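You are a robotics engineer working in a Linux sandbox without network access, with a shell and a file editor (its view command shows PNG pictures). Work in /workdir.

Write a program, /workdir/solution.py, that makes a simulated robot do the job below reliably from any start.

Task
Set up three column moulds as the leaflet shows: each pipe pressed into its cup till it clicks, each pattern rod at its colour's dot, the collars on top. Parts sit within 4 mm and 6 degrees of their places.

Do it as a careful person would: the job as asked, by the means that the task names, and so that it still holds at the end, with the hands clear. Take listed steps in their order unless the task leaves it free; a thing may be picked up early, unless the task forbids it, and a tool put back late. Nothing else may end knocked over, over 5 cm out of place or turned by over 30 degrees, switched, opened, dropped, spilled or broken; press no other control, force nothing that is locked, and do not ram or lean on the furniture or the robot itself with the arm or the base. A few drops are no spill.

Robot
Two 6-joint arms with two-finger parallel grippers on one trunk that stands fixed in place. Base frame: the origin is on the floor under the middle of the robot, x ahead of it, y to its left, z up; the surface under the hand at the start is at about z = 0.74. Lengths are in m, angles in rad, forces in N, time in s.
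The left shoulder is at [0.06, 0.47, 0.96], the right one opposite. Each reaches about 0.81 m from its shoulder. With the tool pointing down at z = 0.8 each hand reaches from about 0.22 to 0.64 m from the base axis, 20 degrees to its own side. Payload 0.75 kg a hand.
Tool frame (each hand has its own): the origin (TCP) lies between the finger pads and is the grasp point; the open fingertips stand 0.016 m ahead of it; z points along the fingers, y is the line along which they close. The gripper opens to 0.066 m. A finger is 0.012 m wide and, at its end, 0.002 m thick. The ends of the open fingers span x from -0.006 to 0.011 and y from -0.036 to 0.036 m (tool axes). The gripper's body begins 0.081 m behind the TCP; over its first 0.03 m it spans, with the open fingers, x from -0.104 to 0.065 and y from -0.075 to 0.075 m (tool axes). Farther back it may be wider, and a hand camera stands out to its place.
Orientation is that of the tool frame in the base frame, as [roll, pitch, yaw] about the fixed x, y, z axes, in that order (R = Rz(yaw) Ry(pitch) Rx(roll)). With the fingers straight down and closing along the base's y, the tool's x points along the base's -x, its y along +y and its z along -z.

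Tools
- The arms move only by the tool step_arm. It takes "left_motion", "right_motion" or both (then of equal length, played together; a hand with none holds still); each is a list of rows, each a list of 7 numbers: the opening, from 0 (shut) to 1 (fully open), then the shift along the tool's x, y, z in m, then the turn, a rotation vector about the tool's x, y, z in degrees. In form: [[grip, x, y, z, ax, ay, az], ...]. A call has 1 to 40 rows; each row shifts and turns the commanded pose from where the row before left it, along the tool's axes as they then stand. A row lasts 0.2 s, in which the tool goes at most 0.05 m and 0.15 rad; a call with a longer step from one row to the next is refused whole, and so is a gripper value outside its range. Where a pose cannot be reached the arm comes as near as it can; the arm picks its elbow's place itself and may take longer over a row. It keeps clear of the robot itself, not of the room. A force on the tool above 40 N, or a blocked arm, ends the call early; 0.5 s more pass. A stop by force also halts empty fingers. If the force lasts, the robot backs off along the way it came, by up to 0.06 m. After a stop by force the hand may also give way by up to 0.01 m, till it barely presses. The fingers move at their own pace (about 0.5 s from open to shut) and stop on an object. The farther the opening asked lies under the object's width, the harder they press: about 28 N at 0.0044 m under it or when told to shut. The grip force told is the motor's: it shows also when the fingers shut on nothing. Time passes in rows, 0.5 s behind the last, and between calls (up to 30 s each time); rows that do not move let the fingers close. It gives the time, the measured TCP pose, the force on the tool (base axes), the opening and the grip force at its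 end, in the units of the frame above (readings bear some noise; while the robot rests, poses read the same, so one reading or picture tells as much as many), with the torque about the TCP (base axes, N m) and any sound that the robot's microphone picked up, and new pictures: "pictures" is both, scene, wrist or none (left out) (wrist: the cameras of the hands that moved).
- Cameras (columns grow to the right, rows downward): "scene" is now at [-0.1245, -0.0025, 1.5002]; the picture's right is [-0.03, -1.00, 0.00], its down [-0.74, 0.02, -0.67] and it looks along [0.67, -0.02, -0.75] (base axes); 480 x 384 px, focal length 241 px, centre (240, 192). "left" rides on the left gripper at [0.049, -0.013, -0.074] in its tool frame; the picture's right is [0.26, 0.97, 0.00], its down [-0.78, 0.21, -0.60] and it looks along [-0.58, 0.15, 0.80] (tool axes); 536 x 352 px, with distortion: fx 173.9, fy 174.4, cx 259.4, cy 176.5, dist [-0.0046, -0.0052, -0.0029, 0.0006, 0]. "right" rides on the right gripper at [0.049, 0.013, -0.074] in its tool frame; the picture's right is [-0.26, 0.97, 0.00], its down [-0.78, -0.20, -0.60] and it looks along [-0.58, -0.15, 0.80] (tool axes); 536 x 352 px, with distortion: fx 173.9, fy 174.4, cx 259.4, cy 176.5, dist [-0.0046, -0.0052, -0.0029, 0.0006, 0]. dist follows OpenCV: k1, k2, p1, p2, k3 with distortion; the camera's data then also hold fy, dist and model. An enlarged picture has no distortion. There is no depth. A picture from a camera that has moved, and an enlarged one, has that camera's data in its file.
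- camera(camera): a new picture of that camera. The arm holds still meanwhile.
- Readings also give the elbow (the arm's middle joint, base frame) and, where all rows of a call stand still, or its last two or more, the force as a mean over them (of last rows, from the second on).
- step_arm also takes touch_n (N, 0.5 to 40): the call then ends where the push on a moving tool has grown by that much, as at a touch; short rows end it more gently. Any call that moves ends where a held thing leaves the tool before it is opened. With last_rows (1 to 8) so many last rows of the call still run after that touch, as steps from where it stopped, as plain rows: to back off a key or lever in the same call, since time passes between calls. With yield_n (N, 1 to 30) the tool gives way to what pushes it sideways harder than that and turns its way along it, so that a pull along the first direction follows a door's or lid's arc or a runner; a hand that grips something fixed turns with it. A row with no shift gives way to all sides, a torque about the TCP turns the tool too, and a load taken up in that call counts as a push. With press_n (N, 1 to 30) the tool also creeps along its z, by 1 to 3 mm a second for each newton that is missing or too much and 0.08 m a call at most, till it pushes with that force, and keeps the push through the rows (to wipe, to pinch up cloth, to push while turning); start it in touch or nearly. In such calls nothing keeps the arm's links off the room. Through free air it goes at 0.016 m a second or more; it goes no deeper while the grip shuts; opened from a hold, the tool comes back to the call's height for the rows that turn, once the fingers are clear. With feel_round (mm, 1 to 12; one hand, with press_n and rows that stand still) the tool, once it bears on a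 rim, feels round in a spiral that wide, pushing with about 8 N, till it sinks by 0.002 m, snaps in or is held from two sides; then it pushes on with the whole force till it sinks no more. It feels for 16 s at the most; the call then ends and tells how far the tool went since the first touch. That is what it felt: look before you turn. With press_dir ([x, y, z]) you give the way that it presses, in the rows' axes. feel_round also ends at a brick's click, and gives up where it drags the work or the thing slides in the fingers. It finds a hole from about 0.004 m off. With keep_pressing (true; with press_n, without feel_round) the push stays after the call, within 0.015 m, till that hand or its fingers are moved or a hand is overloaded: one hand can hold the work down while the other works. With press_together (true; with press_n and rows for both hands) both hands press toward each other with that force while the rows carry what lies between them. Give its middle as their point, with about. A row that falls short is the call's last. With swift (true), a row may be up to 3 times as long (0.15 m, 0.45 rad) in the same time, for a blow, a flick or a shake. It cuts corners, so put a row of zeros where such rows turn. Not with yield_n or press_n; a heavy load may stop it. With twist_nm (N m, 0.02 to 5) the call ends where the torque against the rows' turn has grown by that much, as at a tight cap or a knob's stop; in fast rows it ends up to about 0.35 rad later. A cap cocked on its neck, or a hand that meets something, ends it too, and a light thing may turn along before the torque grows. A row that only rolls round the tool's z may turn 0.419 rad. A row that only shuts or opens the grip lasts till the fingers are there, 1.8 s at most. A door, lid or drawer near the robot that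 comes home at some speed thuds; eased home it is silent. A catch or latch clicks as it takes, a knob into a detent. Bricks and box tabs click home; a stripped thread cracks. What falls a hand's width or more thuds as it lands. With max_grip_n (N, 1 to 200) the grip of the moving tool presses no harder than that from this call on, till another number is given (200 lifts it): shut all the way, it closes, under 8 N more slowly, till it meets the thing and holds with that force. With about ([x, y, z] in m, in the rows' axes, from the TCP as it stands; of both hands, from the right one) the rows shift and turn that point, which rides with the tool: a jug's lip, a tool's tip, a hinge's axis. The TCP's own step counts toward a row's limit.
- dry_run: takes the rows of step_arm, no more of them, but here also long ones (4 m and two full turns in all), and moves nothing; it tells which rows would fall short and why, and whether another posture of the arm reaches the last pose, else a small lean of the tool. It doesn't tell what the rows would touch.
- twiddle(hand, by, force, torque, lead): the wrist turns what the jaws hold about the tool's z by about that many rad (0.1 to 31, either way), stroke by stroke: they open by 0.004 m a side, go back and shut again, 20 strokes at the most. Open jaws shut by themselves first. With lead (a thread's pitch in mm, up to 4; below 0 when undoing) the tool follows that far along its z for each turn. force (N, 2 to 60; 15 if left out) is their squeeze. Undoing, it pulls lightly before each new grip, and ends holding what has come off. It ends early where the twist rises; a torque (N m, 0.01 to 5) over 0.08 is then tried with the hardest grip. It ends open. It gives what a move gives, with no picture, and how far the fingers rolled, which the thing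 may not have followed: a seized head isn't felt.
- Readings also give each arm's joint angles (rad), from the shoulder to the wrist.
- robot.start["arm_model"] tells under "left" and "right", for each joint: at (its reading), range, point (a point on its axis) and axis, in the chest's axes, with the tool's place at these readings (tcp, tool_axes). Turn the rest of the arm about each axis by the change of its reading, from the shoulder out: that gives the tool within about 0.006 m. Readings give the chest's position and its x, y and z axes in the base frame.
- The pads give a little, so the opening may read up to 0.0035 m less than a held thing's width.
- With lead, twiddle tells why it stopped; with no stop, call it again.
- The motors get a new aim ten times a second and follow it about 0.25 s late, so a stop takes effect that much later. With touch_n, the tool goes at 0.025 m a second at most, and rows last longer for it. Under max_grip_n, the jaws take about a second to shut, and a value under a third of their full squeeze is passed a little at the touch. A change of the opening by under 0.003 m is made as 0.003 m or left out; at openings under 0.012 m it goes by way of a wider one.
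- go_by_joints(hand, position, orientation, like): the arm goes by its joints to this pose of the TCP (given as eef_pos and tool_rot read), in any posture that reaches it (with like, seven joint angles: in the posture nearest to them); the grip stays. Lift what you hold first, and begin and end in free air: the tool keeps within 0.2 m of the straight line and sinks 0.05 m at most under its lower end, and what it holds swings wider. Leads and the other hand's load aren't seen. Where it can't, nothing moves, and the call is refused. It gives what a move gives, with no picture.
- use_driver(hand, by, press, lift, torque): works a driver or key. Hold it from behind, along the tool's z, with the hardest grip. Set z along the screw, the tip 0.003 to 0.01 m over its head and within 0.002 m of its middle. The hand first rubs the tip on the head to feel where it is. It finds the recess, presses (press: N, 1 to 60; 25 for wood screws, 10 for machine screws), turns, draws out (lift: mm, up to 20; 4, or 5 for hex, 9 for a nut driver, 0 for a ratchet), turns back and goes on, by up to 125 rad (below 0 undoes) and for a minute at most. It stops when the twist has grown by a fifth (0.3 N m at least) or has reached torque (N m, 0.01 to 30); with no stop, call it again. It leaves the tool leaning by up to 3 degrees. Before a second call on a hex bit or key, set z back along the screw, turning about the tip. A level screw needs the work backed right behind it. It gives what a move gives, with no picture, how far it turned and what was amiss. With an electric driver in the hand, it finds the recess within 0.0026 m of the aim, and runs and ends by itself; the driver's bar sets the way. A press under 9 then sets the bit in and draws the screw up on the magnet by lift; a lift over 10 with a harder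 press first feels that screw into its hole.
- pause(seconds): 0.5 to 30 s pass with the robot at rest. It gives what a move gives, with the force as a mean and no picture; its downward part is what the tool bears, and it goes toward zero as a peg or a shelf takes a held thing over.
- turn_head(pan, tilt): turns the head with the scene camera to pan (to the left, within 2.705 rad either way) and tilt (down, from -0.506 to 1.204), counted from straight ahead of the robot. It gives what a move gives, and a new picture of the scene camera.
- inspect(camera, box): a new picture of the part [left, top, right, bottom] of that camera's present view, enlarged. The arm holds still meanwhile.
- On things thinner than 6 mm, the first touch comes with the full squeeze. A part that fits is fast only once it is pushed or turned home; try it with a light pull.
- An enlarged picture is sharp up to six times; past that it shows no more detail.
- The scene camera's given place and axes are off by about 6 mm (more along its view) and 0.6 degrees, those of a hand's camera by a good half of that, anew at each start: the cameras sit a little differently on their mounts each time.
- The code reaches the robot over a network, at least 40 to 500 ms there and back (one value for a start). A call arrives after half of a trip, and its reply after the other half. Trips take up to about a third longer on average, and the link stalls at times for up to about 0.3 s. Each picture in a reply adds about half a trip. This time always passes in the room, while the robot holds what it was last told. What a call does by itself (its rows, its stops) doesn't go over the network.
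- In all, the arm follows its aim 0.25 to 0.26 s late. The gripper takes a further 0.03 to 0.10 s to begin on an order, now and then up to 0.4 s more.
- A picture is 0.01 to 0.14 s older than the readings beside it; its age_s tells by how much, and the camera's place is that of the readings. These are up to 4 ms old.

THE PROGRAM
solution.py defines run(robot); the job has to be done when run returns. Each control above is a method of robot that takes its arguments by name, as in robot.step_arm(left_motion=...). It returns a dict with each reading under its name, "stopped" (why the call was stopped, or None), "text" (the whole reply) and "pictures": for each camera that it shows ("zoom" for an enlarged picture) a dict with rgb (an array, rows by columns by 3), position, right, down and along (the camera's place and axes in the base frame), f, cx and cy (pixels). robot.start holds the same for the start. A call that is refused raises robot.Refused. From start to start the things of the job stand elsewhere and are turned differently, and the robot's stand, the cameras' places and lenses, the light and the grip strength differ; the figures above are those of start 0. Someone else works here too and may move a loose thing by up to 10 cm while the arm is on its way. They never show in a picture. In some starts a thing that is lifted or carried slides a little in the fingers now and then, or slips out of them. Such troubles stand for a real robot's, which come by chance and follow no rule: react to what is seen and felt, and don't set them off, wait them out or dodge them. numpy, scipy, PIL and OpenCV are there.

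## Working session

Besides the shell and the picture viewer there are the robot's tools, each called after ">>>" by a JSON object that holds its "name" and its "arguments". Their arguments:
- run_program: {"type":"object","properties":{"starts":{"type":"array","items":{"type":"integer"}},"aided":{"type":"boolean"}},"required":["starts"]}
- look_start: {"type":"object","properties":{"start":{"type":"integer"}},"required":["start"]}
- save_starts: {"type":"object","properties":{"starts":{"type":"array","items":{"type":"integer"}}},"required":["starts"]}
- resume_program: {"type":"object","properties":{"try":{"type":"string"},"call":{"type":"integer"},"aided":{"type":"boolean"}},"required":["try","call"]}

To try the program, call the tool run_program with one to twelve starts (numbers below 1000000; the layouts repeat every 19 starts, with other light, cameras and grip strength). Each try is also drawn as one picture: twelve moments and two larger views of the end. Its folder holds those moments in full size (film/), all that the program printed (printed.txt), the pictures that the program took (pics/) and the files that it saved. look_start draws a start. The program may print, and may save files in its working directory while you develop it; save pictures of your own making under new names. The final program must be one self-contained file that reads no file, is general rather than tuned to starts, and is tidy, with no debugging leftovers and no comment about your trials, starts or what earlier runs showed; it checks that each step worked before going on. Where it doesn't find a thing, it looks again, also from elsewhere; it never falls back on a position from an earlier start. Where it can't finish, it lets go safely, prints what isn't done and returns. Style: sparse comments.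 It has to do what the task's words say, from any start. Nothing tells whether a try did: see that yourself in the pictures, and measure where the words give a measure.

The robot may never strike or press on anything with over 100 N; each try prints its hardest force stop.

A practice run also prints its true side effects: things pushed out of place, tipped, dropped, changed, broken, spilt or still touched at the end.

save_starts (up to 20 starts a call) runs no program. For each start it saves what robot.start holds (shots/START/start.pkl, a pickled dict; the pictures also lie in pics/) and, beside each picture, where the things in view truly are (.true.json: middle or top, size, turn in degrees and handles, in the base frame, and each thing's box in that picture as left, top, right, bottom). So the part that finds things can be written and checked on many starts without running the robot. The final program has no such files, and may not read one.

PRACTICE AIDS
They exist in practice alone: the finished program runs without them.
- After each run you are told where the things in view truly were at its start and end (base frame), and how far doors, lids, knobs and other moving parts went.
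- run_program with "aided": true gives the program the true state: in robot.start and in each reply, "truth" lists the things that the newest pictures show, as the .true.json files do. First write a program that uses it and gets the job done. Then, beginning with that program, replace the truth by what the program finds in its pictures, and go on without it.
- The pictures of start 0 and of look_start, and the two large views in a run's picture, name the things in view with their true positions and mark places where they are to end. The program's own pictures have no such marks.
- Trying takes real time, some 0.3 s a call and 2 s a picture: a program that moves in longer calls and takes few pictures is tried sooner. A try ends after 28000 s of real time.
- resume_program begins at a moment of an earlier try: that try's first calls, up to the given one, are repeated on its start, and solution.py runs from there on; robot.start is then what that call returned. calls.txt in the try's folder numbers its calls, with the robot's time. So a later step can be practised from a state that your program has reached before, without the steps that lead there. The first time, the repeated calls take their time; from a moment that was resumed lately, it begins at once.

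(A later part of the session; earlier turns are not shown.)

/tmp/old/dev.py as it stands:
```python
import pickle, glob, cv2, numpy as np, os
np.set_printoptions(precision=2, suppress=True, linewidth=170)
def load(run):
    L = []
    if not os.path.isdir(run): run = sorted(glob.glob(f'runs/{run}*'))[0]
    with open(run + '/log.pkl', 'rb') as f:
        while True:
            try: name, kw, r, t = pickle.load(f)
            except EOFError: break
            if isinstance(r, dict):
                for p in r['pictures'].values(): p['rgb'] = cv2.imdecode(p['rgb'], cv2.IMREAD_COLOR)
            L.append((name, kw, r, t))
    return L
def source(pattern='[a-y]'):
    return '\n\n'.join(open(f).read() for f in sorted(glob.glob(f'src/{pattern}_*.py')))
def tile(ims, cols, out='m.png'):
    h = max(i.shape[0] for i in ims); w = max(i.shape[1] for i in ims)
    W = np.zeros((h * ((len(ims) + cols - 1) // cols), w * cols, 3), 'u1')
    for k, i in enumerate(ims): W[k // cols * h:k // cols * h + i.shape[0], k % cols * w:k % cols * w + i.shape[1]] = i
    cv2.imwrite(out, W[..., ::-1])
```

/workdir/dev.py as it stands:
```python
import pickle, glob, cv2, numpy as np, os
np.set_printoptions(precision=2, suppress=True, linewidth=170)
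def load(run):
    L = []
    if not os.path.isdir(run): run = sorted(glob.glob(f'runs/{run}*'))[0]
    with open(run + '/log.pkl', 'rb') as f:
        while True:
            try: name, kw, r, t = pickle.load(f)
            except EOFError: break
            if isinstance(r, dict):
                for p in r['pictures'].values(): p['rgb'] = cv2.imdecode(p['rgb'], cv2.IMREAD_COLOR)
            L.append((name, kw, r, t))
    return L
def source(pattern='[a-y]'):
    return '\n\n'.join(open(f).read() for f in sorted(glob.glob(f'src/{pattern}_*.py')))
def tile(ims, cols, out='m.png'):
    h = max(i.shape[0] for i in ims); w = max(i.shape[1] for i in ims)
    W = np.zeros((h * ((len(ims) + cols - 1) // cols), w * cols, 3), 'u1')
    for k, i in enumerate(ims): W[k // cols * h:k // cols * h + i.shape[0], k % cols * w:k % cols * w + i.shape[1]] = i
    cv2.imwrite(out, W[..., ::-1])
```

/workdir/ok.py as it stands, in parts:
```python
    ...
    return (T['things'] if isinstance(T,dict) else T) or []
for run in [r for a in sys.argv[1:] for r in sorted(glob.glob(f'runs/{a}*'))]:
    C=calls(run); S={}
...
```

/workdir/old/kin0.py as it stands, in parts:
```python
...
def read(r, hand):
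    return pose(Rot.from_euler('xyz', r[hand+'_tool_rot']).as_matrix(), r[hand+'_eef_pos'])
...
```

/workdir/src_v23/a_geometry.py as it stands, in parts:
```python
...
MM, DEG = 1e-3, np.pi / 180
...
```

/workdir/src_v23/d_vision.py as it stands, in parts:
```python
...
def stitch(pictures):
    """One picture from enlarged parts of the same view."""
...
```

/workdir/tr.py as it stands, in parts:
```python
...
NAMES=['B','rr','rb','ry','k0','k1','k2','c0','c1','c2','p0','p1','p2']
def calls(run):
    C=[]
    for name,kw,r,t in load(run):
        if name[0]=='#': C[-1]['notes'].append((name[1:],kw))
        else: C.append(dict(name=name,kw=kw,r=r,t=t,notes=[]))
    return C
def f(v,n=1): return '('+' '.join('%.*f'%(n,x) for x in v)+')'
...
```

>>> {"name": "run_program", "arguments": {"starts": [40,41,42,43,44,45,46,47,48,49,50,51]}}

```text
start 40: the program ran to its end; ended at 760 s after 474 calls; force stops 0; side effects: none; picture: runs/023_start40/film.png
truly, at the start (base frame, m): end cup middle [0.394, 0.005, 0.751], turned 88.0 degrees; red pattern rod middle [0.395, -0.215, 0.81], turned 166.0 degrees; pouring collar middle [0.415, -0.41, 0.754], turned -118.0 degrees; end cup middle [0.452, 0.086, 0.751], turned -97.0 degrees; blue pattern rod middle [0.564, -0.276, 0.81], turned -98.0 degrees; pouring collar middle [0.55, -0.414, 0.754], turned 125.0 degrees; end cup middle [0.608, 0.051, 0.751], turned -117.0 degrees; yellow pattern rod middle [0.299, -0.225, 0.81], turned -180.0 degrees; pouring collar middle [0.727, -0.374, 0.754], turned 139.0 degrees; mould pipe middle [0.322, 0.17, 0.765], turned -10.0 degrees; mould pipe middle [0.43, 0.21, 0.765], turned -109.0 degrees; mould pipe middle [0.637, 0.203, 0.765], turned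 132.0 degrees; letter t middle [0.562, 0.324, 0.759], turned -90.0 degrees; letter r middle [0.562, 0.366, 0.759], turned -90.0 degrees; brass letter holder middle [0.453, 0.45, 0.76], turned -90.0 degrees; letter e middle [0.606, 0.324, 0.759], turned -90.0 degrees
truly, at the end (base frame, m): end cup middle [0.517, -0.032, 0.763], turned 106.0 degrees; red pattern rod middle [0.518, -0.031, 0.827], turned 126.0 degrees; pouring collar middle [0.518, -0.207, 0.861], turned -78.0 degrees; end cup middle [0.517, -0.12, 0.763], turned -67.0 degrees; blue pattern rod middle [0.518, -0.119, 0.827], turned -83.0 degrees; pouring collar middle [0.517, -0.119, 0.861], turned 170.0 degrees; end cup middle [0.518, -0.208, 0.763], turned -49.0 degrees; pouring collar middle [0.517, -0.032, 0.861], turned -161.0 degrees; mould pipe middle [0.517, -0.032, 0.807], turned 176.0 degrees; mould pipe middle [0.517, -0.12, 0.807], turned -160.0 degrees; mould pipe middle [0.518, -0.208, 0.807], turned -168.0 degrees; honey lip balm middle [0.372, -0.6, 0.776], turned -90.0 degrees; rose lip balm middle [0.372, -0.554, 0.776], turned -90.0 degrees; mint lip balm middle [0.372, -0.646, 0.776], turned -40.0 degrees; mint lip balm middle [0.418, -0.6, 0.776], turned -90.0 degrees; honey lip balm middle [0.418, -0.554, 0.776], turned -40.0 degrees

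start 41: the program ran to its end; ended at 626 s after 402 calls; force stops 0; side effects: none; picture: runs/023_start41/film.png
truly, at the start (base frame, m): end cup middle [0.374, -0.123, 0.751], turned -85.0 degrees; red pattern rod middle [0.521, -0.357, 0.81], turned 32.0 degrees; pouring collar middle [0.305, -0.434, 0.754], turned 133.0 degrees; end cup middle [0.41, -0.033, 0.751], turned 76.0 degrees; blue pattern rod middle [0.652, -0.333, 0.81], turned -128.0 degrees; pouring collar middle [0.476, -0.446, 0.754], turned 176.0 degrees; end cup middle [0.637, -0.127, 0.751], turned -141.0 degrees; yellow pattern rod middle [0.388, -0.313, 0.81], turned -123.0 degrees; pouring collar middle [0.637, -0.444, 0.754], turned -141.0 degrees; mould pipe middle [0.336, 0.135, 0.765], turned 31.0 degrees; mould pipe middle [0.555, 0.046, 0.79], turned -100.0 degrees; mould pipe middle [0.634, 0.073, 0.79], turned -91.0 degrees; column leaflet middle [0.813, -0.236, 0.873], turned -89.0 degrees; honey lip balm middle [0.418, -0.604, 0.776], turned -40.0 degrees; rose lip balm middle [0.372, -0.604, 0.776], turned -90.0 degrees; mint lip balm middle [0.464, -0.604, 0.776], turned 10.0 degrees
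truly, at the end (base frame, m): red pattern rod middle [0.518, -0.082, 0.827], turned 59.0 degrees; pouring collar middle [0.518, -0.257, 0.861], turned 38.0 degrees; end cup middle [0.518, -0.169, 0.763], turned 101.0 degrees; blue pattern rod middle [0.519, -0.169, 0.827], turned -112.0 degrees; pouring collar middle [0.517, -0.169, 0.861], turned 171.0 degrees; end cup middle [0.519, -0.257, 0.763], turned 137.0 degrees; yellow pattern rod middle [0.52, -0.257, 0.827], turned -121.0 degrees; pouring collar middle [0.517, -0.083, 0.861], turned -91.0 degrees; mould pipe middle [0.518, -0.169, 0.807], turned -74.0 degrees; mould pipe middle [0.518, -0.083, 0.807], turned -146.0 degrees; mould pipe middle [0.519, -0.257, 0.807], turned -101.0 degrees; rose lip balm middle [0.372, -0.604, 0.776], turned -90.0 degrees; honey lip balm middle [0.372, -0.65, 0.776], turned -90.0 degrees; mint lip balm middle [0.372, -0.696, 0.776], turned -40.0 degrees; honey lip balm middle [0.418, -0.604, 0.776], turned -40.0 degrees; mint lip balm middle [0.418, -0.65, 0.776], turned -90.0 degrees

start 42: the program ran to its end; ended at 592 s after 488 calls; force stops 0; side effects: none; picture: runs/023_start42/film.png
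truly, at the start (base frame, m): end cup middle [0.299, 0.076, 0.751], turned -65.0 degrees; red pattern rod middle [0.56, -0.197, 0.81], turned 0.0 degrees; pouring collar middle [0.361, -0.291, 0.754], turned -72.0 degrees; end cup middle [0.539, 0.173, 0.751], turned 124.0 degrees; blue pattern rod middle [0.634, -0.076, 0.81], turned 128.0 degrees; pouring collar middle [0.487, -0.257, 0.754], turned -104.0 degrees; end cup middle [0.685, 0.201, 0.751], turned -58.0 degrees; yellow pattern rod middle [0.433, -0.123, 0.81], turned -75.0 degrees; pouring collar middle [0.602, -0.272, 0.754], turned 25.0 degrees; mould pipe middle [0.428, 0.256, 0.765], turned -46.0 degrees; mould pipe middle [0.552, 0.258, 0.79], turned -91.0 degrees; mould pipe middle [0.58, 0.348, 0.765], turned -112.0 degrees; letter t middle [0.562, 0.424, 0.759], turned -90.0 degrees; letter e middle [0.606, 0.424, 0.759], turned -90.0 degrees; brass letter holder middle [0.453, 0.55, 0.76], turned -90.0 degrees; letter e middle [0.606, 0.466, 0.759], turned -90.0 degrees
truly, at the end (base frame, m): end cup middle [0.519, -0.02, 0.763], turned -95.0 degrees; red pattern rod middle [0.519, 0.067, 0.827], turned 60.0 degrees; pouring collar middle [0.517, -0.108, 0.861], turned 32.0 degrees; end cup middle [0.518, 0.068, 0.763], turned 35.0 degrees; pouring collar middle [0.518, 0.068, 0.861], turned -52.0 degrees; end cup middle [0.518, -0.108, 0.763], turned -83.0 degrees; pouring collar middle [0.519, -0.02, 0.861], turned 60.0 degrees; mould pipe middle [0.518, 0.068, 0.807], turned 79.0 degrees; mould pipe middle [0.519, -0.02, 0.807], turned -151.0 degrees; mould pipe middle [0.518, -0.108, 0.807], turned 4.0 degrees; mint lip balm middle [0.372, -0.546, 0.776], turned -40.0 degrees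; honey lip balm middle [0.372, -0.5, 0.776], turned -90.0 degrees; rose lip balm middle [0.418, -0.546, 0.776], turned -40.0 degrees; rose lip balm middle [0.372, -0.454, 0.776], turned -90.0 degrees; mint lip balm middle [0.418, -0.5, 0.776], turned -90.0 degrees; honey lip balm middle [0.464, -0.546, 0.776], turned 10.0 degrees
setback: a pipe is not where it was

start 43: the program ran to its end; ended at 750 s after 445 calls; force stops 0; side effects: none; picture: runs/023_start43/film.png
truly, at the start (base frame, m): end cup middle [0.292, -0.107, 0.751], turned 146.0 degrees; red pattern rod middle [0.546, -0.411, 0.81], turned 18.0 degrees; pouring collar middle [0.294, -0.436, 0.754], turned -56.0 degrees; end cup middle [0.453, 0.054, 0.751], turned -167.0 degrees; blue pattern rod middle [0.617, -0.332, 0.81], turned 2.0 degrees; pouring collar middle [0.538, -0.497, 0.754], turned 3.0 degrees; end cup middle [0.56, -0.018, 0.751], turned -109.0 degrees; yellow pattern rod middle [0.381, -0.378, 0.81], turned 11.0 degrees; pouring collar middle [0.686, -0.457, 0.754], turned -103.0 degrees; mould pipe middle [0.368, 0.115, 0.765], turned -176.0 degrees; mould pipe middle [0.452, 0.167, 0.765], turned -170.0 degrees; mould pipe middle [0.65, 0.11, 0.765], turned 166.0 degrees; letter t middle [0.562, 0.224, 0.759], turned -90.0 degrees; brass letter holder middle [0.453, 0.35, 0.76], turned -90.0 degrees; letter r middle [0.562, 0.266, 0.759], turned -90.0 degrees; letter e middle [0.606, 0.224, 0.759], turned -90.0 degrees
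truly, at the end (base frame, m): end cup middle [0.518, -0.132, 0.763], turned 124.0 degrees; red pattern rod middle [0.518, -0.131, 0.827], turned 50.0 degrees; pouring collar middle [0.518, -0.307, 0.861], turned -151.0 degrees; end cup middle [0.518, -0.307, 0.763], turned 50.0 degrees; blue pattern rod middle [0.52, -0.22, 0.827], turned 18.0 degrees; pouring collar middle [0.519, -0.132, 0.861], turned 53.0 degrees; end cup middle [0.519, -0.22, 0.763], turned -68.0 degrees; yellow pattern rod middle [0.517, -0.308, 0.827], turned 12.0 degrees; pouring collar middle [0.519, -0.219, 0.861], turned -57.0 degrees; mould pipe middle [0.518, -0.132, 0.807], turned 136.0 degrees; mould pipe middle [0.519, -0.22, 0.807], turned 32.0 degrees; mould pipe middle [0.518, -0.307, 0.807], turned -144.0 degrees; rose lip balm middle [0.372, -0.654, 0.776], turned -90.0 degrees; honey lip balm middle [0.372, -0.7, 0.776], turned -90.0 degrees; honey lip balm middle [0.418, -0.654, 0.776], turned -40.0 degrees; mint lip balm middle [0.418, -0.7, 0.776], turned -90.0 degrees
setback: a pipe is not where it was

start 44: the program ran to its end; ended at 754 s after 460 calls; force stops 0; side effects: none; picture: runs/023_start44/film.png
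truly, at the start (base frame, m): end cup middle [0.35, -0.234, 0.751], turned 116.0 degrees; red pattern rod middle [0.468, -0.529, 0.81], turned -87.0 degrees; pouring collar middle [0.422, -0.647, 0.754], turned -79.0 degrees; end cup middle [0.417, -0.096, 0.751], turned -105.0 degrees; blue pattern rod middle [0.634, -0.442, 0.81], turned 122.0 degrees; pouring collar middle [0.517, -0.621, 0.754], turned -75.0 degrees; end cup middle [0.624, -0.165, 0.751], turned 155.0 degrees; yellow pattern rod middle [0.279, -0.54, 0.81], turned 155.0 degrees; pouring collar middle [0.62, -0.562, 0.754], turned -118.0 degrees; mould pipe middle [0.429, 0.033, 0.765], turned 118.0 degrees; mould pipe middle [0.535, 0.012, 0.765], turned 16.0 degrees; mould pipe middle [0.627, 0.007, 0.765], turned -126.0 degrees; letter t middle [0.562, 0.124, 0.759], turned -90.0 degrees; letter r middle [0.562, 0.166, 0.759], turned -90.0 degrees; brass letter holder middle [0.453, 0.25, 0.76], turned -90.0 degrees; letter e middle [0.606, 0.124, 0.759], turned -90.0 degrees
truly, at the end (base frame, m): end cup middle [0.519, -0.32, 0.763], turned 118.0 degrees; red pattern rod middle [0.519, -0.231, 0.827], turned -52.0 degrees; pouring collar middle [0.519, -0.408, 0.861], turned -9.0 degrees; end cup middle [0.519, -0.232, 0.763], turned -128.0 degrees; blue pattern rod middle [0.518, -0.32, 0.827], turned 137.0 degrees; pouring collar middle [0.518, -0.32, 0.861], turned -9.0 degrees; end cup middle [0.519, -0.408, 0.763], turned 180.0 degrees; yellow pattern rod middle [0.52, -0.408, 0.827], turned 180.0 degrees; pouring collar middle [0.518, -0.231, 0.861], turned -77.0 degrees; mould pipe middle [0.519, -0.232, 0.807], turned 93.0 degrees; mould pipe middle [0.519, -0.32, 0.807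], turned -174.0 degrees; mould pipe middle [0.519, -0.408, 0.807], turned -172.0 degrees; rose lip balm middle [0.372, -0.754, 0.776], turned -90.0 degrees; honey lip balm middle [0.418, -0.754, 0.776], turned -40.0 degrees; honey lip balm middle [0.372, -0.8, 0.776], turned -90.0 degrees; mint lip balm middle [0.464, -0.754, 0.776], turned 10.0 degrees
setback: a cup is not where it was
setback: stopped in row 4 (right hand): the held thing left the tool

start 45: the program ran to its end; ended at 596 s after 473 calls; force stops 0; side effects: none; picture: runs/023_start45/film.png
truly, at the start (base frame, m): end cup middle [0.281, 0.0, 0.751], turned -75.0 degrees; red pattern rod middle [0.63, -0.253, 0.81], turned -77.0 degrees; pouring collar middle [0.46, -0.353, 0.754], turned -93.0 degrees; end cup middle [0.382, -0.106, 0.751], turned 65.0 degrees; blue pattern rod middle [0.598, -0.403, 0.81], turned 125.0 degrees; pouring collar middle [0.505, -0.457, 0.754], turned -75.0 degrees; end cup middle [0.606, 0.045, 0.751], turned -168.0 degrees; yellow pattern rod middle [0.349, -0.277, 0.81], turned -152.0 degrees; pouring collar middle [0.676, -0.433, 0.754], turned -91.0 degrees; mould pipe middle [0.433, 0.151, 0.79], turned -77.0 degrees; mould pipe middle [0.539, 0.159, 0.765], turned 57.0 degrees; mould pipe middle [0.665, 0.171, 0.765], turned 31.0 degrees; letter t middle [0.562, 0.274, 0.759], turned -90.0 degrees; letter r middle [0.562, 0.316, 0.759], turned -90.0 degrees; brass letter holder middle [0.453, 0.4, 0.76], turned -90.0 degrees; letter e middle [0.606, 0.274, 0.759], turned -90.0 degrees
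truly, at the end (base frame, m): end cup middle [0.519, -0.081, 0.763], turned -105.0 degrees; red pattern rod middle [0.52, -0.082, 0.827], turned -62.0 degrees; pouring collar middle [0.518, -0.257, 0.861], turned -143.0 degrees; end cup middle [0.519, -0.169, 0.763], turned 62.0 degrees; pouring collar middle [0.519, -0.17, 0.861], turned -35.0 degrees; end cup middle [0.518, -0.258, 0.763], turned 112.0 degrees; yellow pattern rod middle [0.519, -0.259, 0.827], turned -159.0 degrees; pouring collar middle [0.519, -0.081, 0.861], turned -47.0 degrees; mould pipe middle [0.519, -0.081, 0.807], turned -168.0 degrees; mould pipe middle [0.518, -0.258, 0.807], turned -6.0 degrees; mould pipe middle [0.519, -0.169, 0.807], turned 179.0 degrees; rose lip balm middle [0.372, -0.604, 0.776], turned -90.0 degrees; honey lip balm middle [0.372, -0.65, 0.776], turned -90.0 degrees; mint lip balm middle [0.372, -0.696, 0.776], turned -40.0 degrees; honey lip balm middle [0.418, -0.604, 0.776], turned -40.0 degrees; mint lip balm middle [0.418, -0.65, 0.776], turned -90.0 degrees

start 46: the program ran to its end; ended at 701 s after 508 calls; force stops 0; side effects: none; picture: runs/023_start46/film.png
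truly, at the start (base frame, m): end cup middle [0.407, -0.05, 0.751], turned 100.0 degrees; red pattern rod middle [0.6, -0.33, 0.81], turned -158.0 degrees; pouring collar middle [0.462, -0.382, 0.754], turned 65.0 degrees; end cup middle [0.458, 0.163, 0.751], turned -176.0 degrees; blue pattern rod middle [0.67, -0.182, 0.81], turned -44.0 degrees; pouring collar middle [0.597, -0.43, 0.754], turned -4.0 degrees; end cup middle [0.634, 0.068, 0.751], turned 115.0 degrees; yellow pattern rod middle [0.409, -0.193, 0.81], turned -11.0 degrees; pouring collar middle [0.753, -0.385, 0.754], turned 45.0 degrees; mould pipe middle [0.347, 0.199, 0.765], turned -40.0 degrees; mould pipe middle [0.483, 0.273, 0.765], turned -100.0 degrees; mould pipe middle [0.7, 0.234, 0.765], turned 105.0 degrees; brass letter holder middle [0.503, 0.45, 0.76], turned -90.0 degrees; letter t middle [0.612, 0.324, 0.759], turned -90.0 degrees; letter r middle [0.612, 0.366, 0.759], turned -90.0 degrees; letter r middle [0.612, 0.408, 0.759], turned -90.0 degrees
truly, at the end (base frame, m): end cup middle [0.568, -0.032, 0.763], turned 136.0 degrees; red pattern rod middle [0.569, -0.032, 0.827], turned -107.0 degrees; pouring collar middle [0.569, -0.12, 0.861], turned 171.0 degrees; end cup middle [0.568, -0.12, 0.763], turned 156.0 degrees; pouring collar middle [0.568, -0.031, 0.861], turned 85.0 degrees; end cup middle [0.569, -0.208, 0.763], turned 21.0 degrees; yellow pattern rod middle [0.57, -0.207, 0.827], turned -6.0 degrees; pouring collar middle [0.57, -0.208, 0.861], turned 116.0 degrees; mould pipe middle [0.568, -0.032, 0.807], turned 161.0 degrees; mould pipe middle [0.568, -0.12, 0.807], turned 0.0 degrees; mould pipe middle [0.569, -0.208, 0.807], turned 55.0 degrees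; honey lip balm middle [0.422, -0.6, 0.776], turned -90.0 degrees; rose lip balm middle [0.422, -0.554, 0.776], turned -90.0 degrees; mint lip balm middle [0.422, -0.646, 0.776], turned -40.0 degrees; mint lip balm middle [0.468, -0.6, 0.776], turned -90.0 degrees; honey lip balm middle [0.468, -0.554, 0.776], turned -40.0 degrees

start 47: the program ran to its end; ended at 730 s after 522 calls; force stops 0; side effects: none; picture: runs/023_start47/film.png
truly, at the start (base frame, m): end cup middle [0.355, 0.105, 0.751], turned -138.0 degrees; red pattern rod middle [0.391, -0.109, 0.81], turned -5.0 degrees; pouring collar middle [0.384, -0.195, 0.754], turned -57.0 degrees; end cup middle [0.446, 0.204, 0.751], turned 55.0 degrees; blue pattern rod middle [0.639, -0.228, 0.81], turned 36.0 degrees; pouring collar middle [0.524, -0.326, 0.754], turned -152.0 degrees; end cup middle [0.557, 0.191, 0.751], turned 143.0 degrees; yellow pattern rod middle [0.432, -0.314, 0.81], turned -65.0 degrees; pouring collar middle [0.677, -0.319, 0.754], turned 109.0 degrees; mould pipe middle [0.307, 0.297, 0.765], turned -12.0 degrees; mould pipe middle [0.502, 0.319, 0.765], turned -25.0 degrees; mould pipe middle [0.631, 0.308, 0.765], turned 57.0 degrees; letter t middle [0.562, 0.424, 0.759], turned -90.0 degrees; letter r middle [0.562, 0.466, 0.759], turned -90.0 degrees; brass letter holder middle [0.453, 0.55, 0.76], turned -90.0 degrees; letter e middle [0.606, 0.424, 0.759], turned -90.0 degrees
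truly, at the end (base frame, m): end cup middle [0.518, -0.02, 0.763], turned -156.0 degrees; red pattern rod middle [0.518, 0.067, 0.827], turned 18.0 degrees; pouring collar middle [0.518, -0.108, 0.861], turned -8.0 degrees; end cup middle [0.518, -0.108, 0.763], turned 13.0 degrees; pouring collar middle [0.517, 0.068, 0.861], turned -107.0 degrees; end cup middle [0.518, 0.068, 0.763], turned 121.0 degrees; pouring collar middle [0.518, -0.02, 0.861], turned 144.0 degrees; mould pipe middle [0.518, -0.02, 0.807], turned 100.0 degrees; mould pipe middle [0.518, 0.068, 0.807], turned 76.0 degrees; mould pipe middle [0.518, -0.108, 0.807], turned 9.0 degrees; mint lip balm middle [0.372, -0.546, 0.776], turned -40.0 degrees; honey lip balm middle [0.372, -0.5, 0.776], turned -90.0 degrees; rose lip balm middle [0.418, -0.546, 0.776], turned -40.0 degrees; rose lip balm middle [0.372, -0.454, 0.776], turned -90.0 degrees; mint lip balm middle [0.418, -0.5, 0.776], turned -90.0 degrees; honey lip balm middle [0.464, -0.546, 0.776], turned 10.0 degrees
setback: stopped in row 4 (right hand): the held thing left the tool

start 48: the program ran to its end; ended at 545 s after 440 calls; force stops 0; side effects: none; picture: runs/023_start48/film.png
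truly, at the start (base frame, m): end cup middle [0.376, -0.253, 0.751], turned 132.0 degrees; red pattern rod middle [0.52, -0.552, 0.81], turned -114.0 degrees; pouring collar middle [0.322, -0.601, 0.754], turned -77.0 degrees; end cup middle [0.479, -0.105, 0.751], turned -97.0 degrees; blue pattern rod middle [0.583, -0.418, 0.81], turned 53.0 degrees; pouring collar middle [0.617, -0.509, 0.754], turned 165.0 degrees; end cup middle [0.616, -0.16, 0.751], turned 161.0 degrees; yellow pattern rod middle [0.434, -0.508, 0.81], turned -168.0 degrees; pouring collar middle [0.621, -0.6, 0.754], turned -28.0 degrees; mould pipe middle [0.37, 0.041, 0.765], turned 169.0 degrees; mould pipe middle [0.495, 0.002, 0.765], turned 143.0 degrees; mould pipe middle [0.613, -0.005, 0.765], turned 29.0 degrees; honey lip balm middle [0.372, -0.8, 0.776], turned -90.0 degrees; rose lip balm middle [0.372, -0.754, 0.776], turned -90.0 degrees; mint lip balm middle [0.372, -0.846, 0.776], turned -40.0 degrees; mint lip balm middle [0.418, -0.8, 0.776], turned -90.0 degrees
truly, at the end (base frame, m): end cup middle [0.517, -0.321, 0.763], turned 138.0 degrees; pouring collar middle [0.519, -0.407, 0.861], turned -2.0 degrees; end cup middle [0.519, -0.232, 0.763], turned -121.0 degrees; blue pattern rod middle [0.518, -0.321, 0.827], turned 65.0 degrees; pouring collar middle [0.517, -0.32, 0.861], turned -146.0 degrees; end cup middle [0.519, -0.407, 0.763], turned 72.0 degrees; yellow pattern rod middle [0.518, -0.407, 0.827], turned -153.0 degrees; pouring collar middle [0.519, -0.232, 0.861], turned 42.0 degrees; mould pipe middle [0.519, -0.232, 0.807], turned 127.0 degrees; mould pipe middle [0.517, -0.321, 0.807], turned -99.0 degrees; mould pipe middle [0.519, -0.407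, 0.807], turned -41.0 degrees; rose lip balm middle [0.372, -0.754, 0.776], turned -90.0 degrees; honey lip balm middle [0.418, -0.754, 0.776], turned -40.0 degrees; honey lip balm middle [0.372, -0.8, 0.776], turned -90.0 degrees; mint lip balm middle [0.464, -0.754, 0.776], turned 10.0 degrees; mint lip balm middle [0.418, -0.8, 0.776], turned -90.0 degrees
setback: stopped in row 4 (right hand): the held thing left the tool

start 49: the program ran to its end; ended at 644 s after 486 calls; force stops 0; side effects: none; picture: runs/023_start49/film.png
truly, at the start (base frame, m): end cup middle [0.424, 0.016, 0.751], turned 25.0 degrees; red pattern rod middle [0.582, -0.457, 0.81], turned -42.0 degrees; pouring collar middle [0.34, -0.459, 0.754], turned 96.0 degrees; end cup middle [0.585, 0.036, 0.751], turned -84.0 degrees; blue pattern rod middle [0.625, -0.286, 0.81], turned 140.0 degrees; pouring collar middle [0.422, -0.459, 0.754], turned -81.0 degrees; end cup middle [0.599, -0.059, 0.751], turned 177.0 degrees; yellow pattern rod middle [0.462, -0.37, 0.81], turned 135.0 degrees; pouring collar middle [0.764, -0.453, 0.754], turned 94.0 degrees; mould pipe middle [0.352, 0.142, 0.765], turned -65.0 degrees; mould pipe middle [0.51, 0.155, 0.79], turned -101.0 degrees; mould pipe middle [0.589, 0.149, 0.765], turned -40.0 degrees; mint lip balm middle [0.372, -0.696, 0.776], turned -40.0 degrees; honey lip balm middle [0.372, -0.65, 0.776], turned -90.0 degrees; rose lip balm middle [0.418, -0.696, 0.776], turned -40.0 degrees; mint lip balm middle [0.418, -0.65, 0.776], turned -90.0 degrees
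truly, at the end (base frame, m): end cup middle [0.517, -0.082, 0.763], turned -10.0 degrees; pouring collar middle [0.516, -0.17, 0.861], turned 142.0 degrees; end cup middle [0.518, -0.258, 0.763], turned -102.0 degrees; pouring collar middle [0.517, -0.082, 0.861], turned -164.0 degrees; end cup middle [0.517, -0.17, 0.763], turned -130.0 degrees; yellow pattern rod middle [0.519, -0.257, 0.827], turned 145.0 degrees; pouring collar middle [0.518, -0.257, 0.861], turned 159.0 degrees; mould pipe middle [0.517, -0.17, 0.807], turned 172.0 degrees; mould pipe middle [0.517, -0.082, 0.807], turned -161.0 degrees; mould pipe middle [0.518, -0.258, 0.807], turned -34.0 degrees; rose lip balm middle [0.372, -0.604, 0.776], turned -90.0 degrees; honey lip balm middle [0.372, -0.65, 0.776], turned -90.0 degrees; mint lip balm middle [0.372, -0.696, 0.776], turned -40.0 degrees; honey lip balm middle [0.418, -0.604, 0.776], turned -40.0 degrees; mint lip balm middle [0.418, -0.65, 0.776], turned -90.0 degrees; rose lip balm middle [0.418, -0.696, 0.776], turned -40.0 degrees
setback: stopped in row 4 (left hand): the held thing left the tool

start 50: the program ran to its end; ended at 896 s after 591 calls; force stops 0; side effects: none; picture: runs/023_start50/film.png
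truly, at the start (base frame, m): end cup middle [0.314, -0.097, 0.751], turned -42.0 degrees; red pattern rod middle [0.635, -0.324, 0.81], turned -106.0 degrees; pouring collar middle [0.381, -0.421, 0.754], turned 51.0 degrees; end cup middle [0.419, -0.083, 0.751], turned 145.0 degrees; blue pattern rod middle [0.696, -0.397, 0.81], turned 115.0 degrees; pouring collar middle [0.488, -0.462, 0.754], turned -63.0 degrees; end cup middle [0.57, 0.01, 0.751], turned 97.0 degrees; yellow pattern rod middle [0.47, -0.33, 0.81], turned -46.0 degrees; pouring collar middle [0.592, -0.499, 0.754], turned -57.0 degrees; mould pipe middle [0.428, 0.166, 0.765], turned -21.0 degrees; mould pipe middle [0.54, 0.107, 0.765], turned 119.0 degrees; mould pipe middle [0.666, 0.115, 0.765], turned 172.0 degrees; letter t middle [0.612, 0.224, 0.759], turned -90.0 degrees; brass letter holder middle [0.503, 0.35, 0.76], turned -90.0 degrees; letter r middle [0.612, 0.266, 0.759], turned -90.0 degrees; letter e middle [0.656, 0.224, 0.759], turned -90.0 degrees
truly, at the end (base frame, m): end cup middle [0.569, -0.219, 0.763], turned -44.0 degrees; pouring collar middle [0.566, -0.307, 0.861], turned 86.0 degrees; end cup middle [0.569, -0.132, 0.763], turned 131.0 degrees; pouring collar middle [0.569, -0.219, 0.861], turned 16.0 degrees; end cup middle [0.567, -0.307, 0.763], turned -1.0 degrees; yellow pattern rod middle [0.567, -0.307, 0.827], turned -51.0 degrees; pouring collar middle [0.569, -0.132, 0.861], turned -12.0 degrees; mould pipe middle [0.569, -0.132, 0.807], turned -122.0 degrees; mould pipe middle [0.569, -0.219, 0.807], turned 30.0 degrees; mould pipe middle [0.567, -0.307, 0.807], turned 42.0 degrees; rose lip balm middle [0.422, -0.654, 0.776], turned -90.0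 degrees; honey lip balm middle [0.422, -0.7, 0.776], turned -90.0 degrees; honey lip balm middle [0.468, -0.654, 0.776], turned -40.0 degrees; mint lip balm middle [0.422, -0.746, 0.776], turned -40.0 degrees; mint lip balm middle [0.468, -0.7, 0.776], turned -90.0 degrees; rose lip balm middle [0.468, -0.746, 0.776], turned -40.0 degrees
setback: a cup is not where it was
setback: a pipe lies otherwise than it seemed
setback: stopped in row 7 (right hand): the held thing left the tool
setback: stopped in row 6 (right hand): the held thing left the tool

start 51: the program ran to its end; ended at 619 s after 465 calls; force stops 0; side effects: none; picture: runs/023_start51/film.png
truly, at the start (base frame, m): end cup middle [0.299, -0.018, 0.751], turned -151.0 degrees; red pattern rod middle [0.63, -0.463, 0.81], turned 155.0 degrees; pouring collar middle [0.284, -0.47, 0.754], turned 63.0 degrees; end cup middle [0.498, -0.01, 0.751], turned -75.0 degrees; blue pattern rod middle [0.618, -0.378, 0.81], turned 122.0 degrees; pouring collar middle [0.399, -0.519, 0.754], turned -139.0 degrees; end cup middle [0.621, -0.077, 0.751], turned -37.0 degrees; yellow pattern rod middle [0.371, -0.35, 0.81], turned -59.0 degrees; pouring collar middle [0.54, -0.556, 0.754], turned -137.0 degrees; mould pipe middle [0.408, 0.135, 0.765], turned -158.0 degrees; mould pipe middle [0.5, 0.103, 0.765], turned -172.0 degrees; mould pipe middle [0.631, 0.089, 0.765], turned 29.0 degrees; column leaflet middle [0.78, -0.279, 0.873], turned -90.0 degrees; letter t middle [0.562, 0.224, 0.759], turned -90.0 degrees; brass letter holder middle [0.453, 0.35, 0.76], turned -90.0 degrees
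truly, at the end (base frame, m): end cup middle [0.519, -0.131, 0.763], turned -180.0 degrees; pouring collar middle [0.519, -0.308, 0.861], turned -132.0 degrees; end cup middle [0.519, -0.219, 0.763], turned -50.0 degrees; blue pattern rod middle [0.518, -0.218, 0.827], turned 141.0 degrees; pouring collar middle [0.519, -0.219, 0.861], turned -90.0 degrees; end cup middle [0.519, -0.308, 0.763], turned -6.0 degrees; yellow pattern rod middle [0.519, -0.309, 0.827], turned -59.0 degrees; pouring collar middle [0.519, -0.131, 0.861], turned -145.0 degrees; mould pipe middle [0.519, -0.131, 0.807], turned -87.0 degrees; mould pipe middle [0.519, -0.219, 0.807], turned 22.0 degrees; mould pipe middle [0.519, -0.308, 0.807], turned 12.0 degrees; rose lip balm middle [0.372, -0.654, 0.776], turned -90.0 degrees; honey lip balm middle [0.372, -0.7, 0.776], turned -90.0 degrees; honey lip balm middle [0.418, -0.654, 0.776], turned -40.0 degrees; mint lip balm middle [0.418, -0.7, 0.776], turned -90.0 degrees; mint lip balm middle [0.372, -0.746, 0.776], turned -40.0 degrees
setback: stopped in row 4 (right hand): the held thing left the tool
```

```bash
cd /workdir && ls runs/023_start40/film runs/023_start40/pics | head -30; ls runs/023_start40/pics | tail -8; ls runs/023_start40/pics | wc -l; df -h . | tail -1
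```

```text
runs/023_start40/film:
00_0s.png
01_35s.png
02_74s.png
03_101s.png
04_127s.png
05_165s.png
06_235s.png
07_309s.png
08_387s.png
09_484s.png
10_663s.png
11_760s.png

runs/023_start40/pics:
000_left.json
000_left.png
000_right.json
000_right.png
000_scene.json
000_scene.png
001_scene.json
001_scene.png
007_zoom.json
007_zoom.png
008_zoom.json
008_zoom.png
010_zoom.json
010_zoom.png
011_zoom.json
518_zoom.json
518_zoom.png
519_zoom.json
519_zoom.png
520_zoom.json
520_zoom.png
521_zoom.json
521_zoom.png
554
/dev/vda        252G  9.8G   72G  13% /
```

View /workdir/runs/023_start50/film.png

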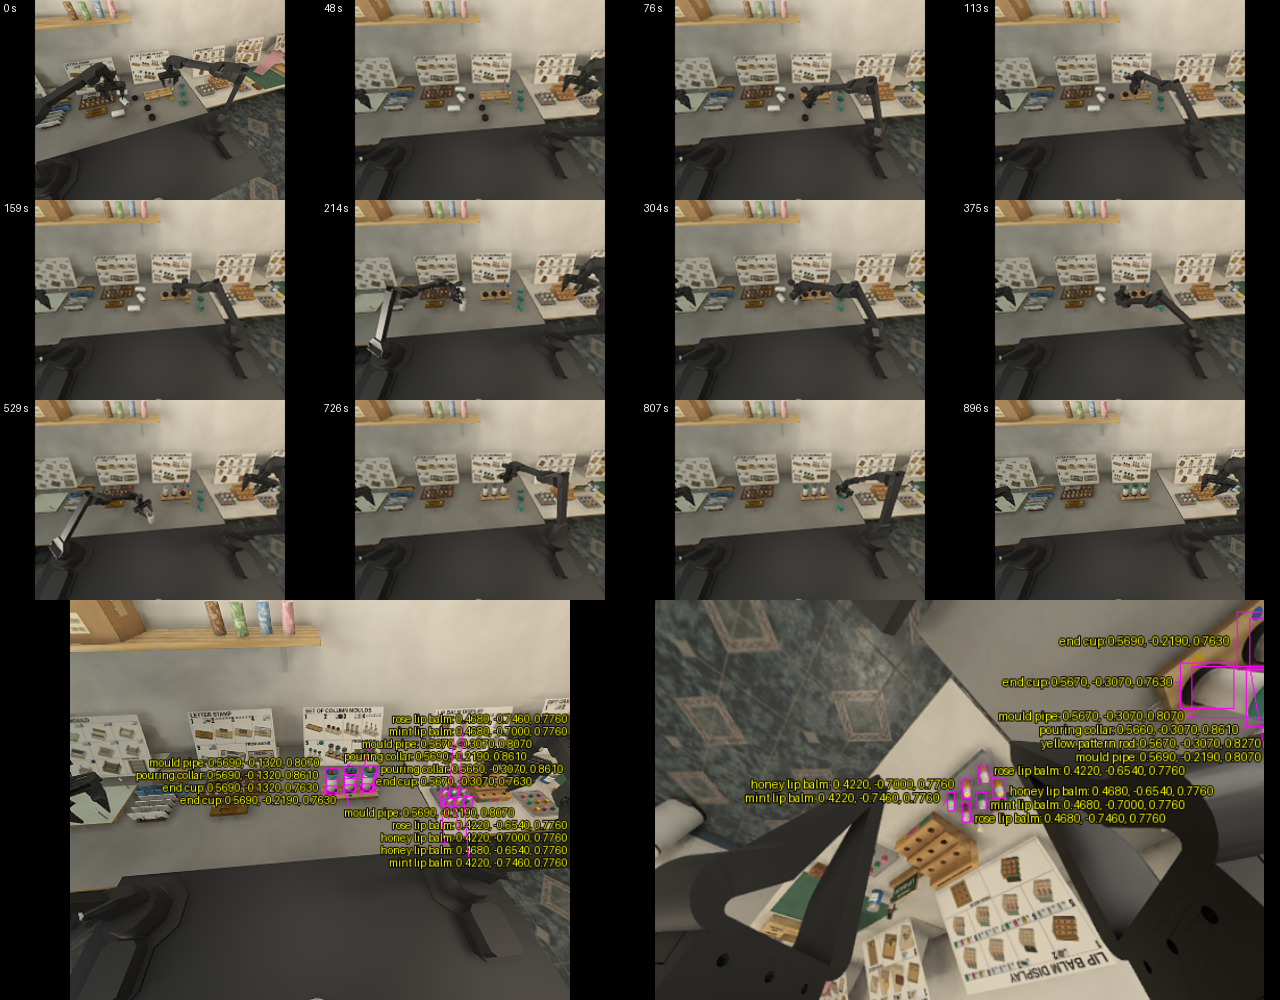

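```bash
cd /workdir && cat > ends.py <<'E'
"""ends.py NNN [NNN..]: the moulds in each run's last enlarged head pictures"""
import sys,glob,json,cv2,numpy as np
from dev import tile
ims=[]
for run in sorted(sum([glob.glob(f'runs/{a}*') for a in sys.argv[1:]],[])):
    best=None
    for fn in sorted(glob.glob(run+'/pics/*_zoom.png'),key=lambda s:int(s.split('/')[-1].split('_')[0]))[-6:]:
        im=cv2.imread(fn)[...,::-1]; r,g,b=[im[...,i].astype(float) for i in range(3)]
        m=cv2.morphologyEx(((r<0.65*g)&(b<1.1*g)&(b>0.65*g)&(g>50)).astype('u1'),cv2.MORPH_OPEN,np.ones((5,5),'u1'))
        n,l,st,c=cv2.connectedComponentsWithStats(m); big=[i for i in range(1,n) if 500<st[i,4]<4000 and 35<st[i,2]<80]
        if big:
            cx,cy=np.mean(c[big],0); score=min(len(big),3)*1000+min(cx,480-cx,150)+min(cy,60)+min(384-cy,150)
            if best is None or score>best[0]: best=score,im,cx,cy
    _,im,cx,cy=best; x,y=int(np.clip(cx-165,0,150)),int(np.clip(cy-65,0,384-235))
    im=np.ascontiguousarray(im[y:y+235,x:x+330]); cv2.putText(im,run.split('/')[-1],(4,228),0,0.55,(255,255,0),1,cv2.LINE_AA); ims.append(im)
tile(ims,4)
E
rm -f m.png; python3 ends.py 023 && ls -la m.png
```

```text
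Traceback (most recent call last):
  File "/workdir/ends.py", line 14, in <module>
    _,im,cx,cy=best; x,y=int(np.clip(cx-165,0,150)),int(np.clip(cy-65,0,384-235))
    ^^^^^^^^^^
TypeError: cannot unpack non-iterable NoneType object
```

View /workdir/m.png

```text
The path /workdir/m.png does not exist. Please provide a valid path.
```

```bash
cd /workdir && cat > ends.py <<'E'
"""ends.py NNN [NNN..]: the moulds in each run's last enlarged head pictures"""
import sys,glob,json,cv2,numpy as np
from dev import tile,source
exec(source('[a-d]'))
ims=[]
for run in sorted(sum([glob.glob(f'runs/{a}*') for a in sys.argv[1:]],[])):
    P=[]
    for fn in sorted(glob.glob(run+'/pics/*_zoom.png'),key=lambda s:int(s.split('/')[-1].split('_')[0]))[::-1]:
        j=json.load(open(fn[:-3]+'json')); j['rgb']=cv2.imread(fn)[...,::-1].copy()
        if j['f']<1000: P.append(j)
        if len(P)>1 and any(abs(P[-1]['cx']-p['cx'])+abs(P[-1]['cy']-p['cy'])<1 for p in P[:-1]): P.pop(); break
    im=stitch(P)['rgb']; r,g,b=[im[...,i].astype(float) for i in range(3)]
    m=cv2.morphologyEx(((r<0.75*g)&(b<1.15*g)&(b>0.65*g)&(g>40)).astype('u1'),cv2.MORPH_OPEN,np.ones((9,9),'u1'))
    m[:,-60:]=0; y,x=np.unravel_index(cv2.GaussianBlur(cv2.blur(m.astype('f4'),(240,40)),(0,0),15).argmax(),m.shape)
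    x,y=int(np.clip(x-165,0,m.shape[1]-330)),int(np.clip(y-60,0,m.shape[0]-235))
    im=np.ascontiguousarray(im[y:y+235,x:x+330]); cv2.putText(im,run.split('/')[-1],(4,228),0,0.55,(255,255,0),1,cv2.LINE_AA); ims.append(im)
tile(ims,4)
E
python3 ends.py 023 && ls -la m.png
```

```text
-rw-r--r-- 1 agent agent 1342396 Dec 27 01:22 m.png
```

View /workdir/m.png

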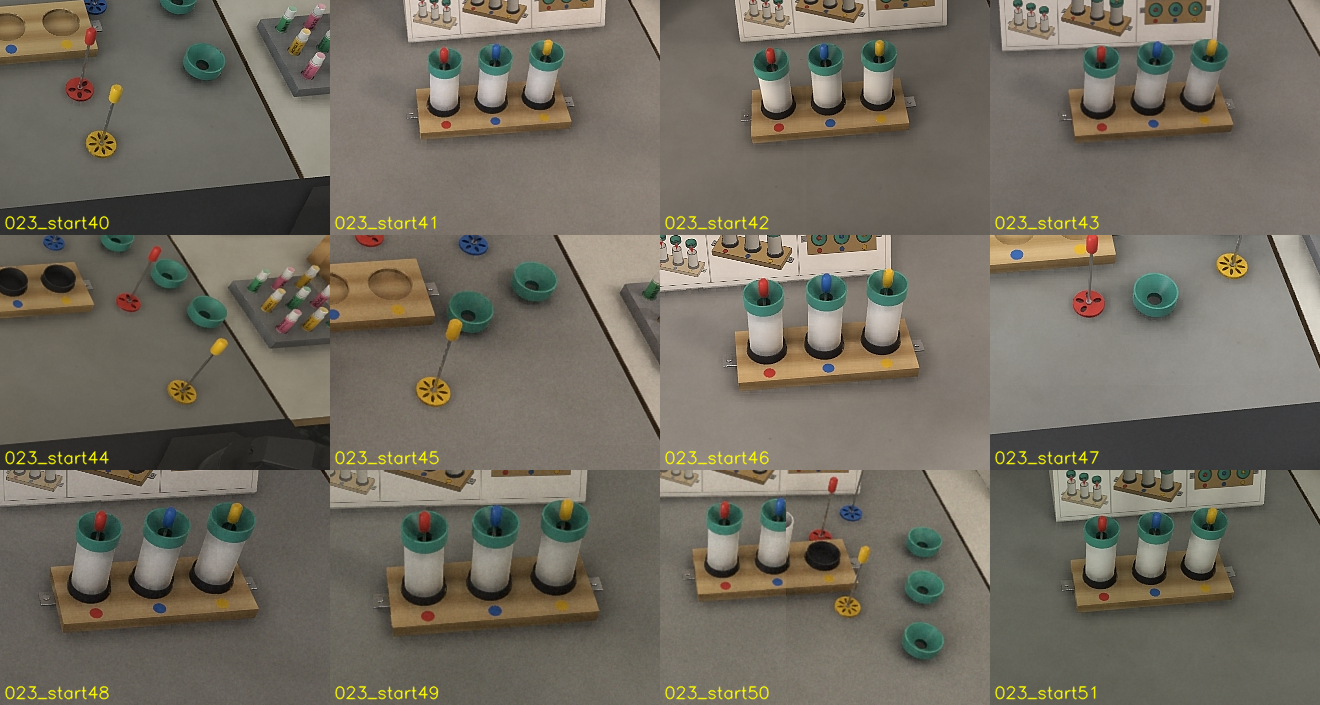

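```bash
cd /workdir && python3 - <<'E'
s=open('ends.py').read()
s=s.replace("""        if j['f']<1000: P.append(j)
""","""        n=int(fn.split('/')[-1].split('_')[0])
        if P and n<last-1: break
        if j['f']<1000: P.append(j); last=n
""")
open('ends.py','w').write(s)
E
python3 ends.py 023 && ls -la m.png
```

```text
-rw-r--r-- 1 agent agent 1349040 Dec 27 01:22 m.png
```

View /workdir/m.png

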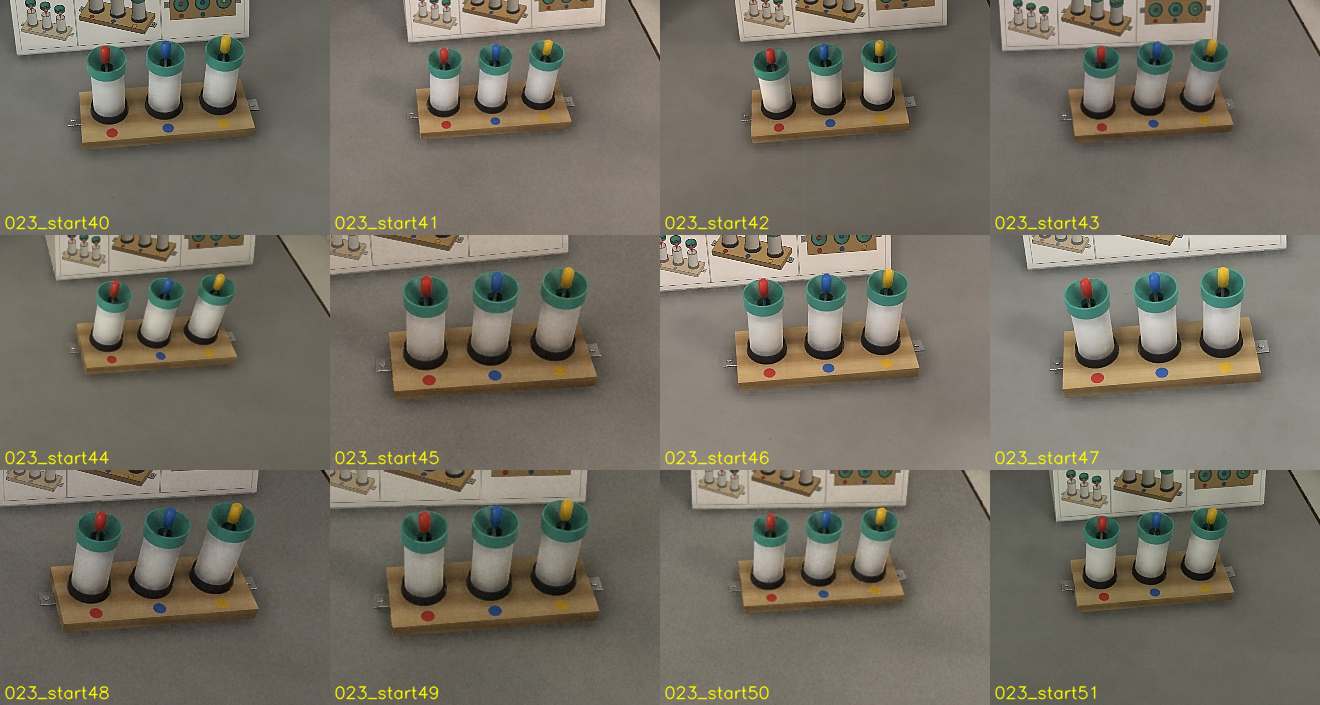

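```bash
cd /workdir && export OMP_NUM_THREADS=1 && cat > t_sum.py <<'E'
from tr import *
import glob
for run in sorted(sum([glob.glob(f'runs/{a}*') for a in sys.argv[1:]],[])):
    C=calls(run); F=0; snaps=[]; ev=[]; src=None; other=[]; mv=0; presses=[]
    for n,c in enumerate(C):
        r=c['r']
        if c['name']=='step_arm' and isinstance(r,dict):
            h='left' if 'left_motion' in c['kw'] else 'right'; F=max(F,norm(r[h+'_contact_force']))
            if r.get('heard'):
                p=[k['force'] for m,k in c['notes'] if m=='press']
                if 'snap' in str(r['heard']) or 'click' in str(r['heard']): snaps.append(p[0] if p else 0)
                else: other.append((n,str(r['heard'])[:25]))
        for m,k in c['notes']:
            if m=='move': src=k; mv+=1
            if m=='setback': ev.append('%d %s:%s@%s'%(n,NAMES[src['i']],k['why'].split()[-1] if 'tool' not in k['why'] else 'SLIP',f(src['src'][:2,3]/MM,0)))
            if m=='search' and n>20:
                ev+=['->%s%s%d°'%(NAMES[i],f(p[:2,3]/MM,0),np.degrees(np.arccos(np.clip(p[2,2],-1,1)))) for i,kn,p in zip(k['i'],k['known'],k['pose']) if kn]
    print(run[5:],'moves',mv,'Fmax %.0f'%F,'snaps',snaps,other,' '.join(ev))
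E
python3 t_sum.py 023
```

```text
023_start40 moves 15 Fmax 9 snaps [16, 16, 16] [] 
023_start41 moves 13 Fmax 9 snaps [16, 16, 16] [] 
023_start42 moves 17 Fmax 9 snaps [16, 16, 16] [] 188 p2:was@(629 322) ->p2(553 324)89°
023_start43 moves 15 Fmax 9 snaps [16, 16, 20] [] 192 p2:was@(637 61) ->p2(623 84)89°
023_start44 moves 16 Fmax 8 snaps [16, 16, 16] [] 25 c1:was@(417 -92) ->c1(374 -129)0° 119 p0:SLIP@(384 13) ->p0(388 6)90°
023_start45 moves 15 Fmax 8 snaps [16, 16, 16] [] 
023_start46 moves 16 Fmax 8 snaps [16, 16, 16] [] 
023_start47 moves 16 Fmax 10 snaps [16, 16, 16] [] 38 c1:SLIP@(370 107) ->c1(371 111)0°
023_start48 moves 14 Fmax 9 snaps [16, 16, 16] [(152, 'thud')] 153 p1:SLIP@(462 -42) ->p1(381 -231)0°
023_start49 moves 16 Fmax 8 snaps [16, 20, 16] [] 171 p0:SLIP@(404 154) ->p0(310 116)90°
023_start50 moves 19 Fmax 9 snaps [16, 16, 16] [] ->c0(414 -142)0° 25 c0:was@(415 -81) 112 p1:seemed@(427 218) 168 p1:SLIP@(387 -51) ->p1(477 -31)0° 188 p1:SLIP@(477 -31) ->p1(222 -98)90°
023_start51 moves 15 Fmax 13 snaps [16, 16, 20] [] 359 k0:SLIP@(534 -561) ->k0(537 -561)0°
```

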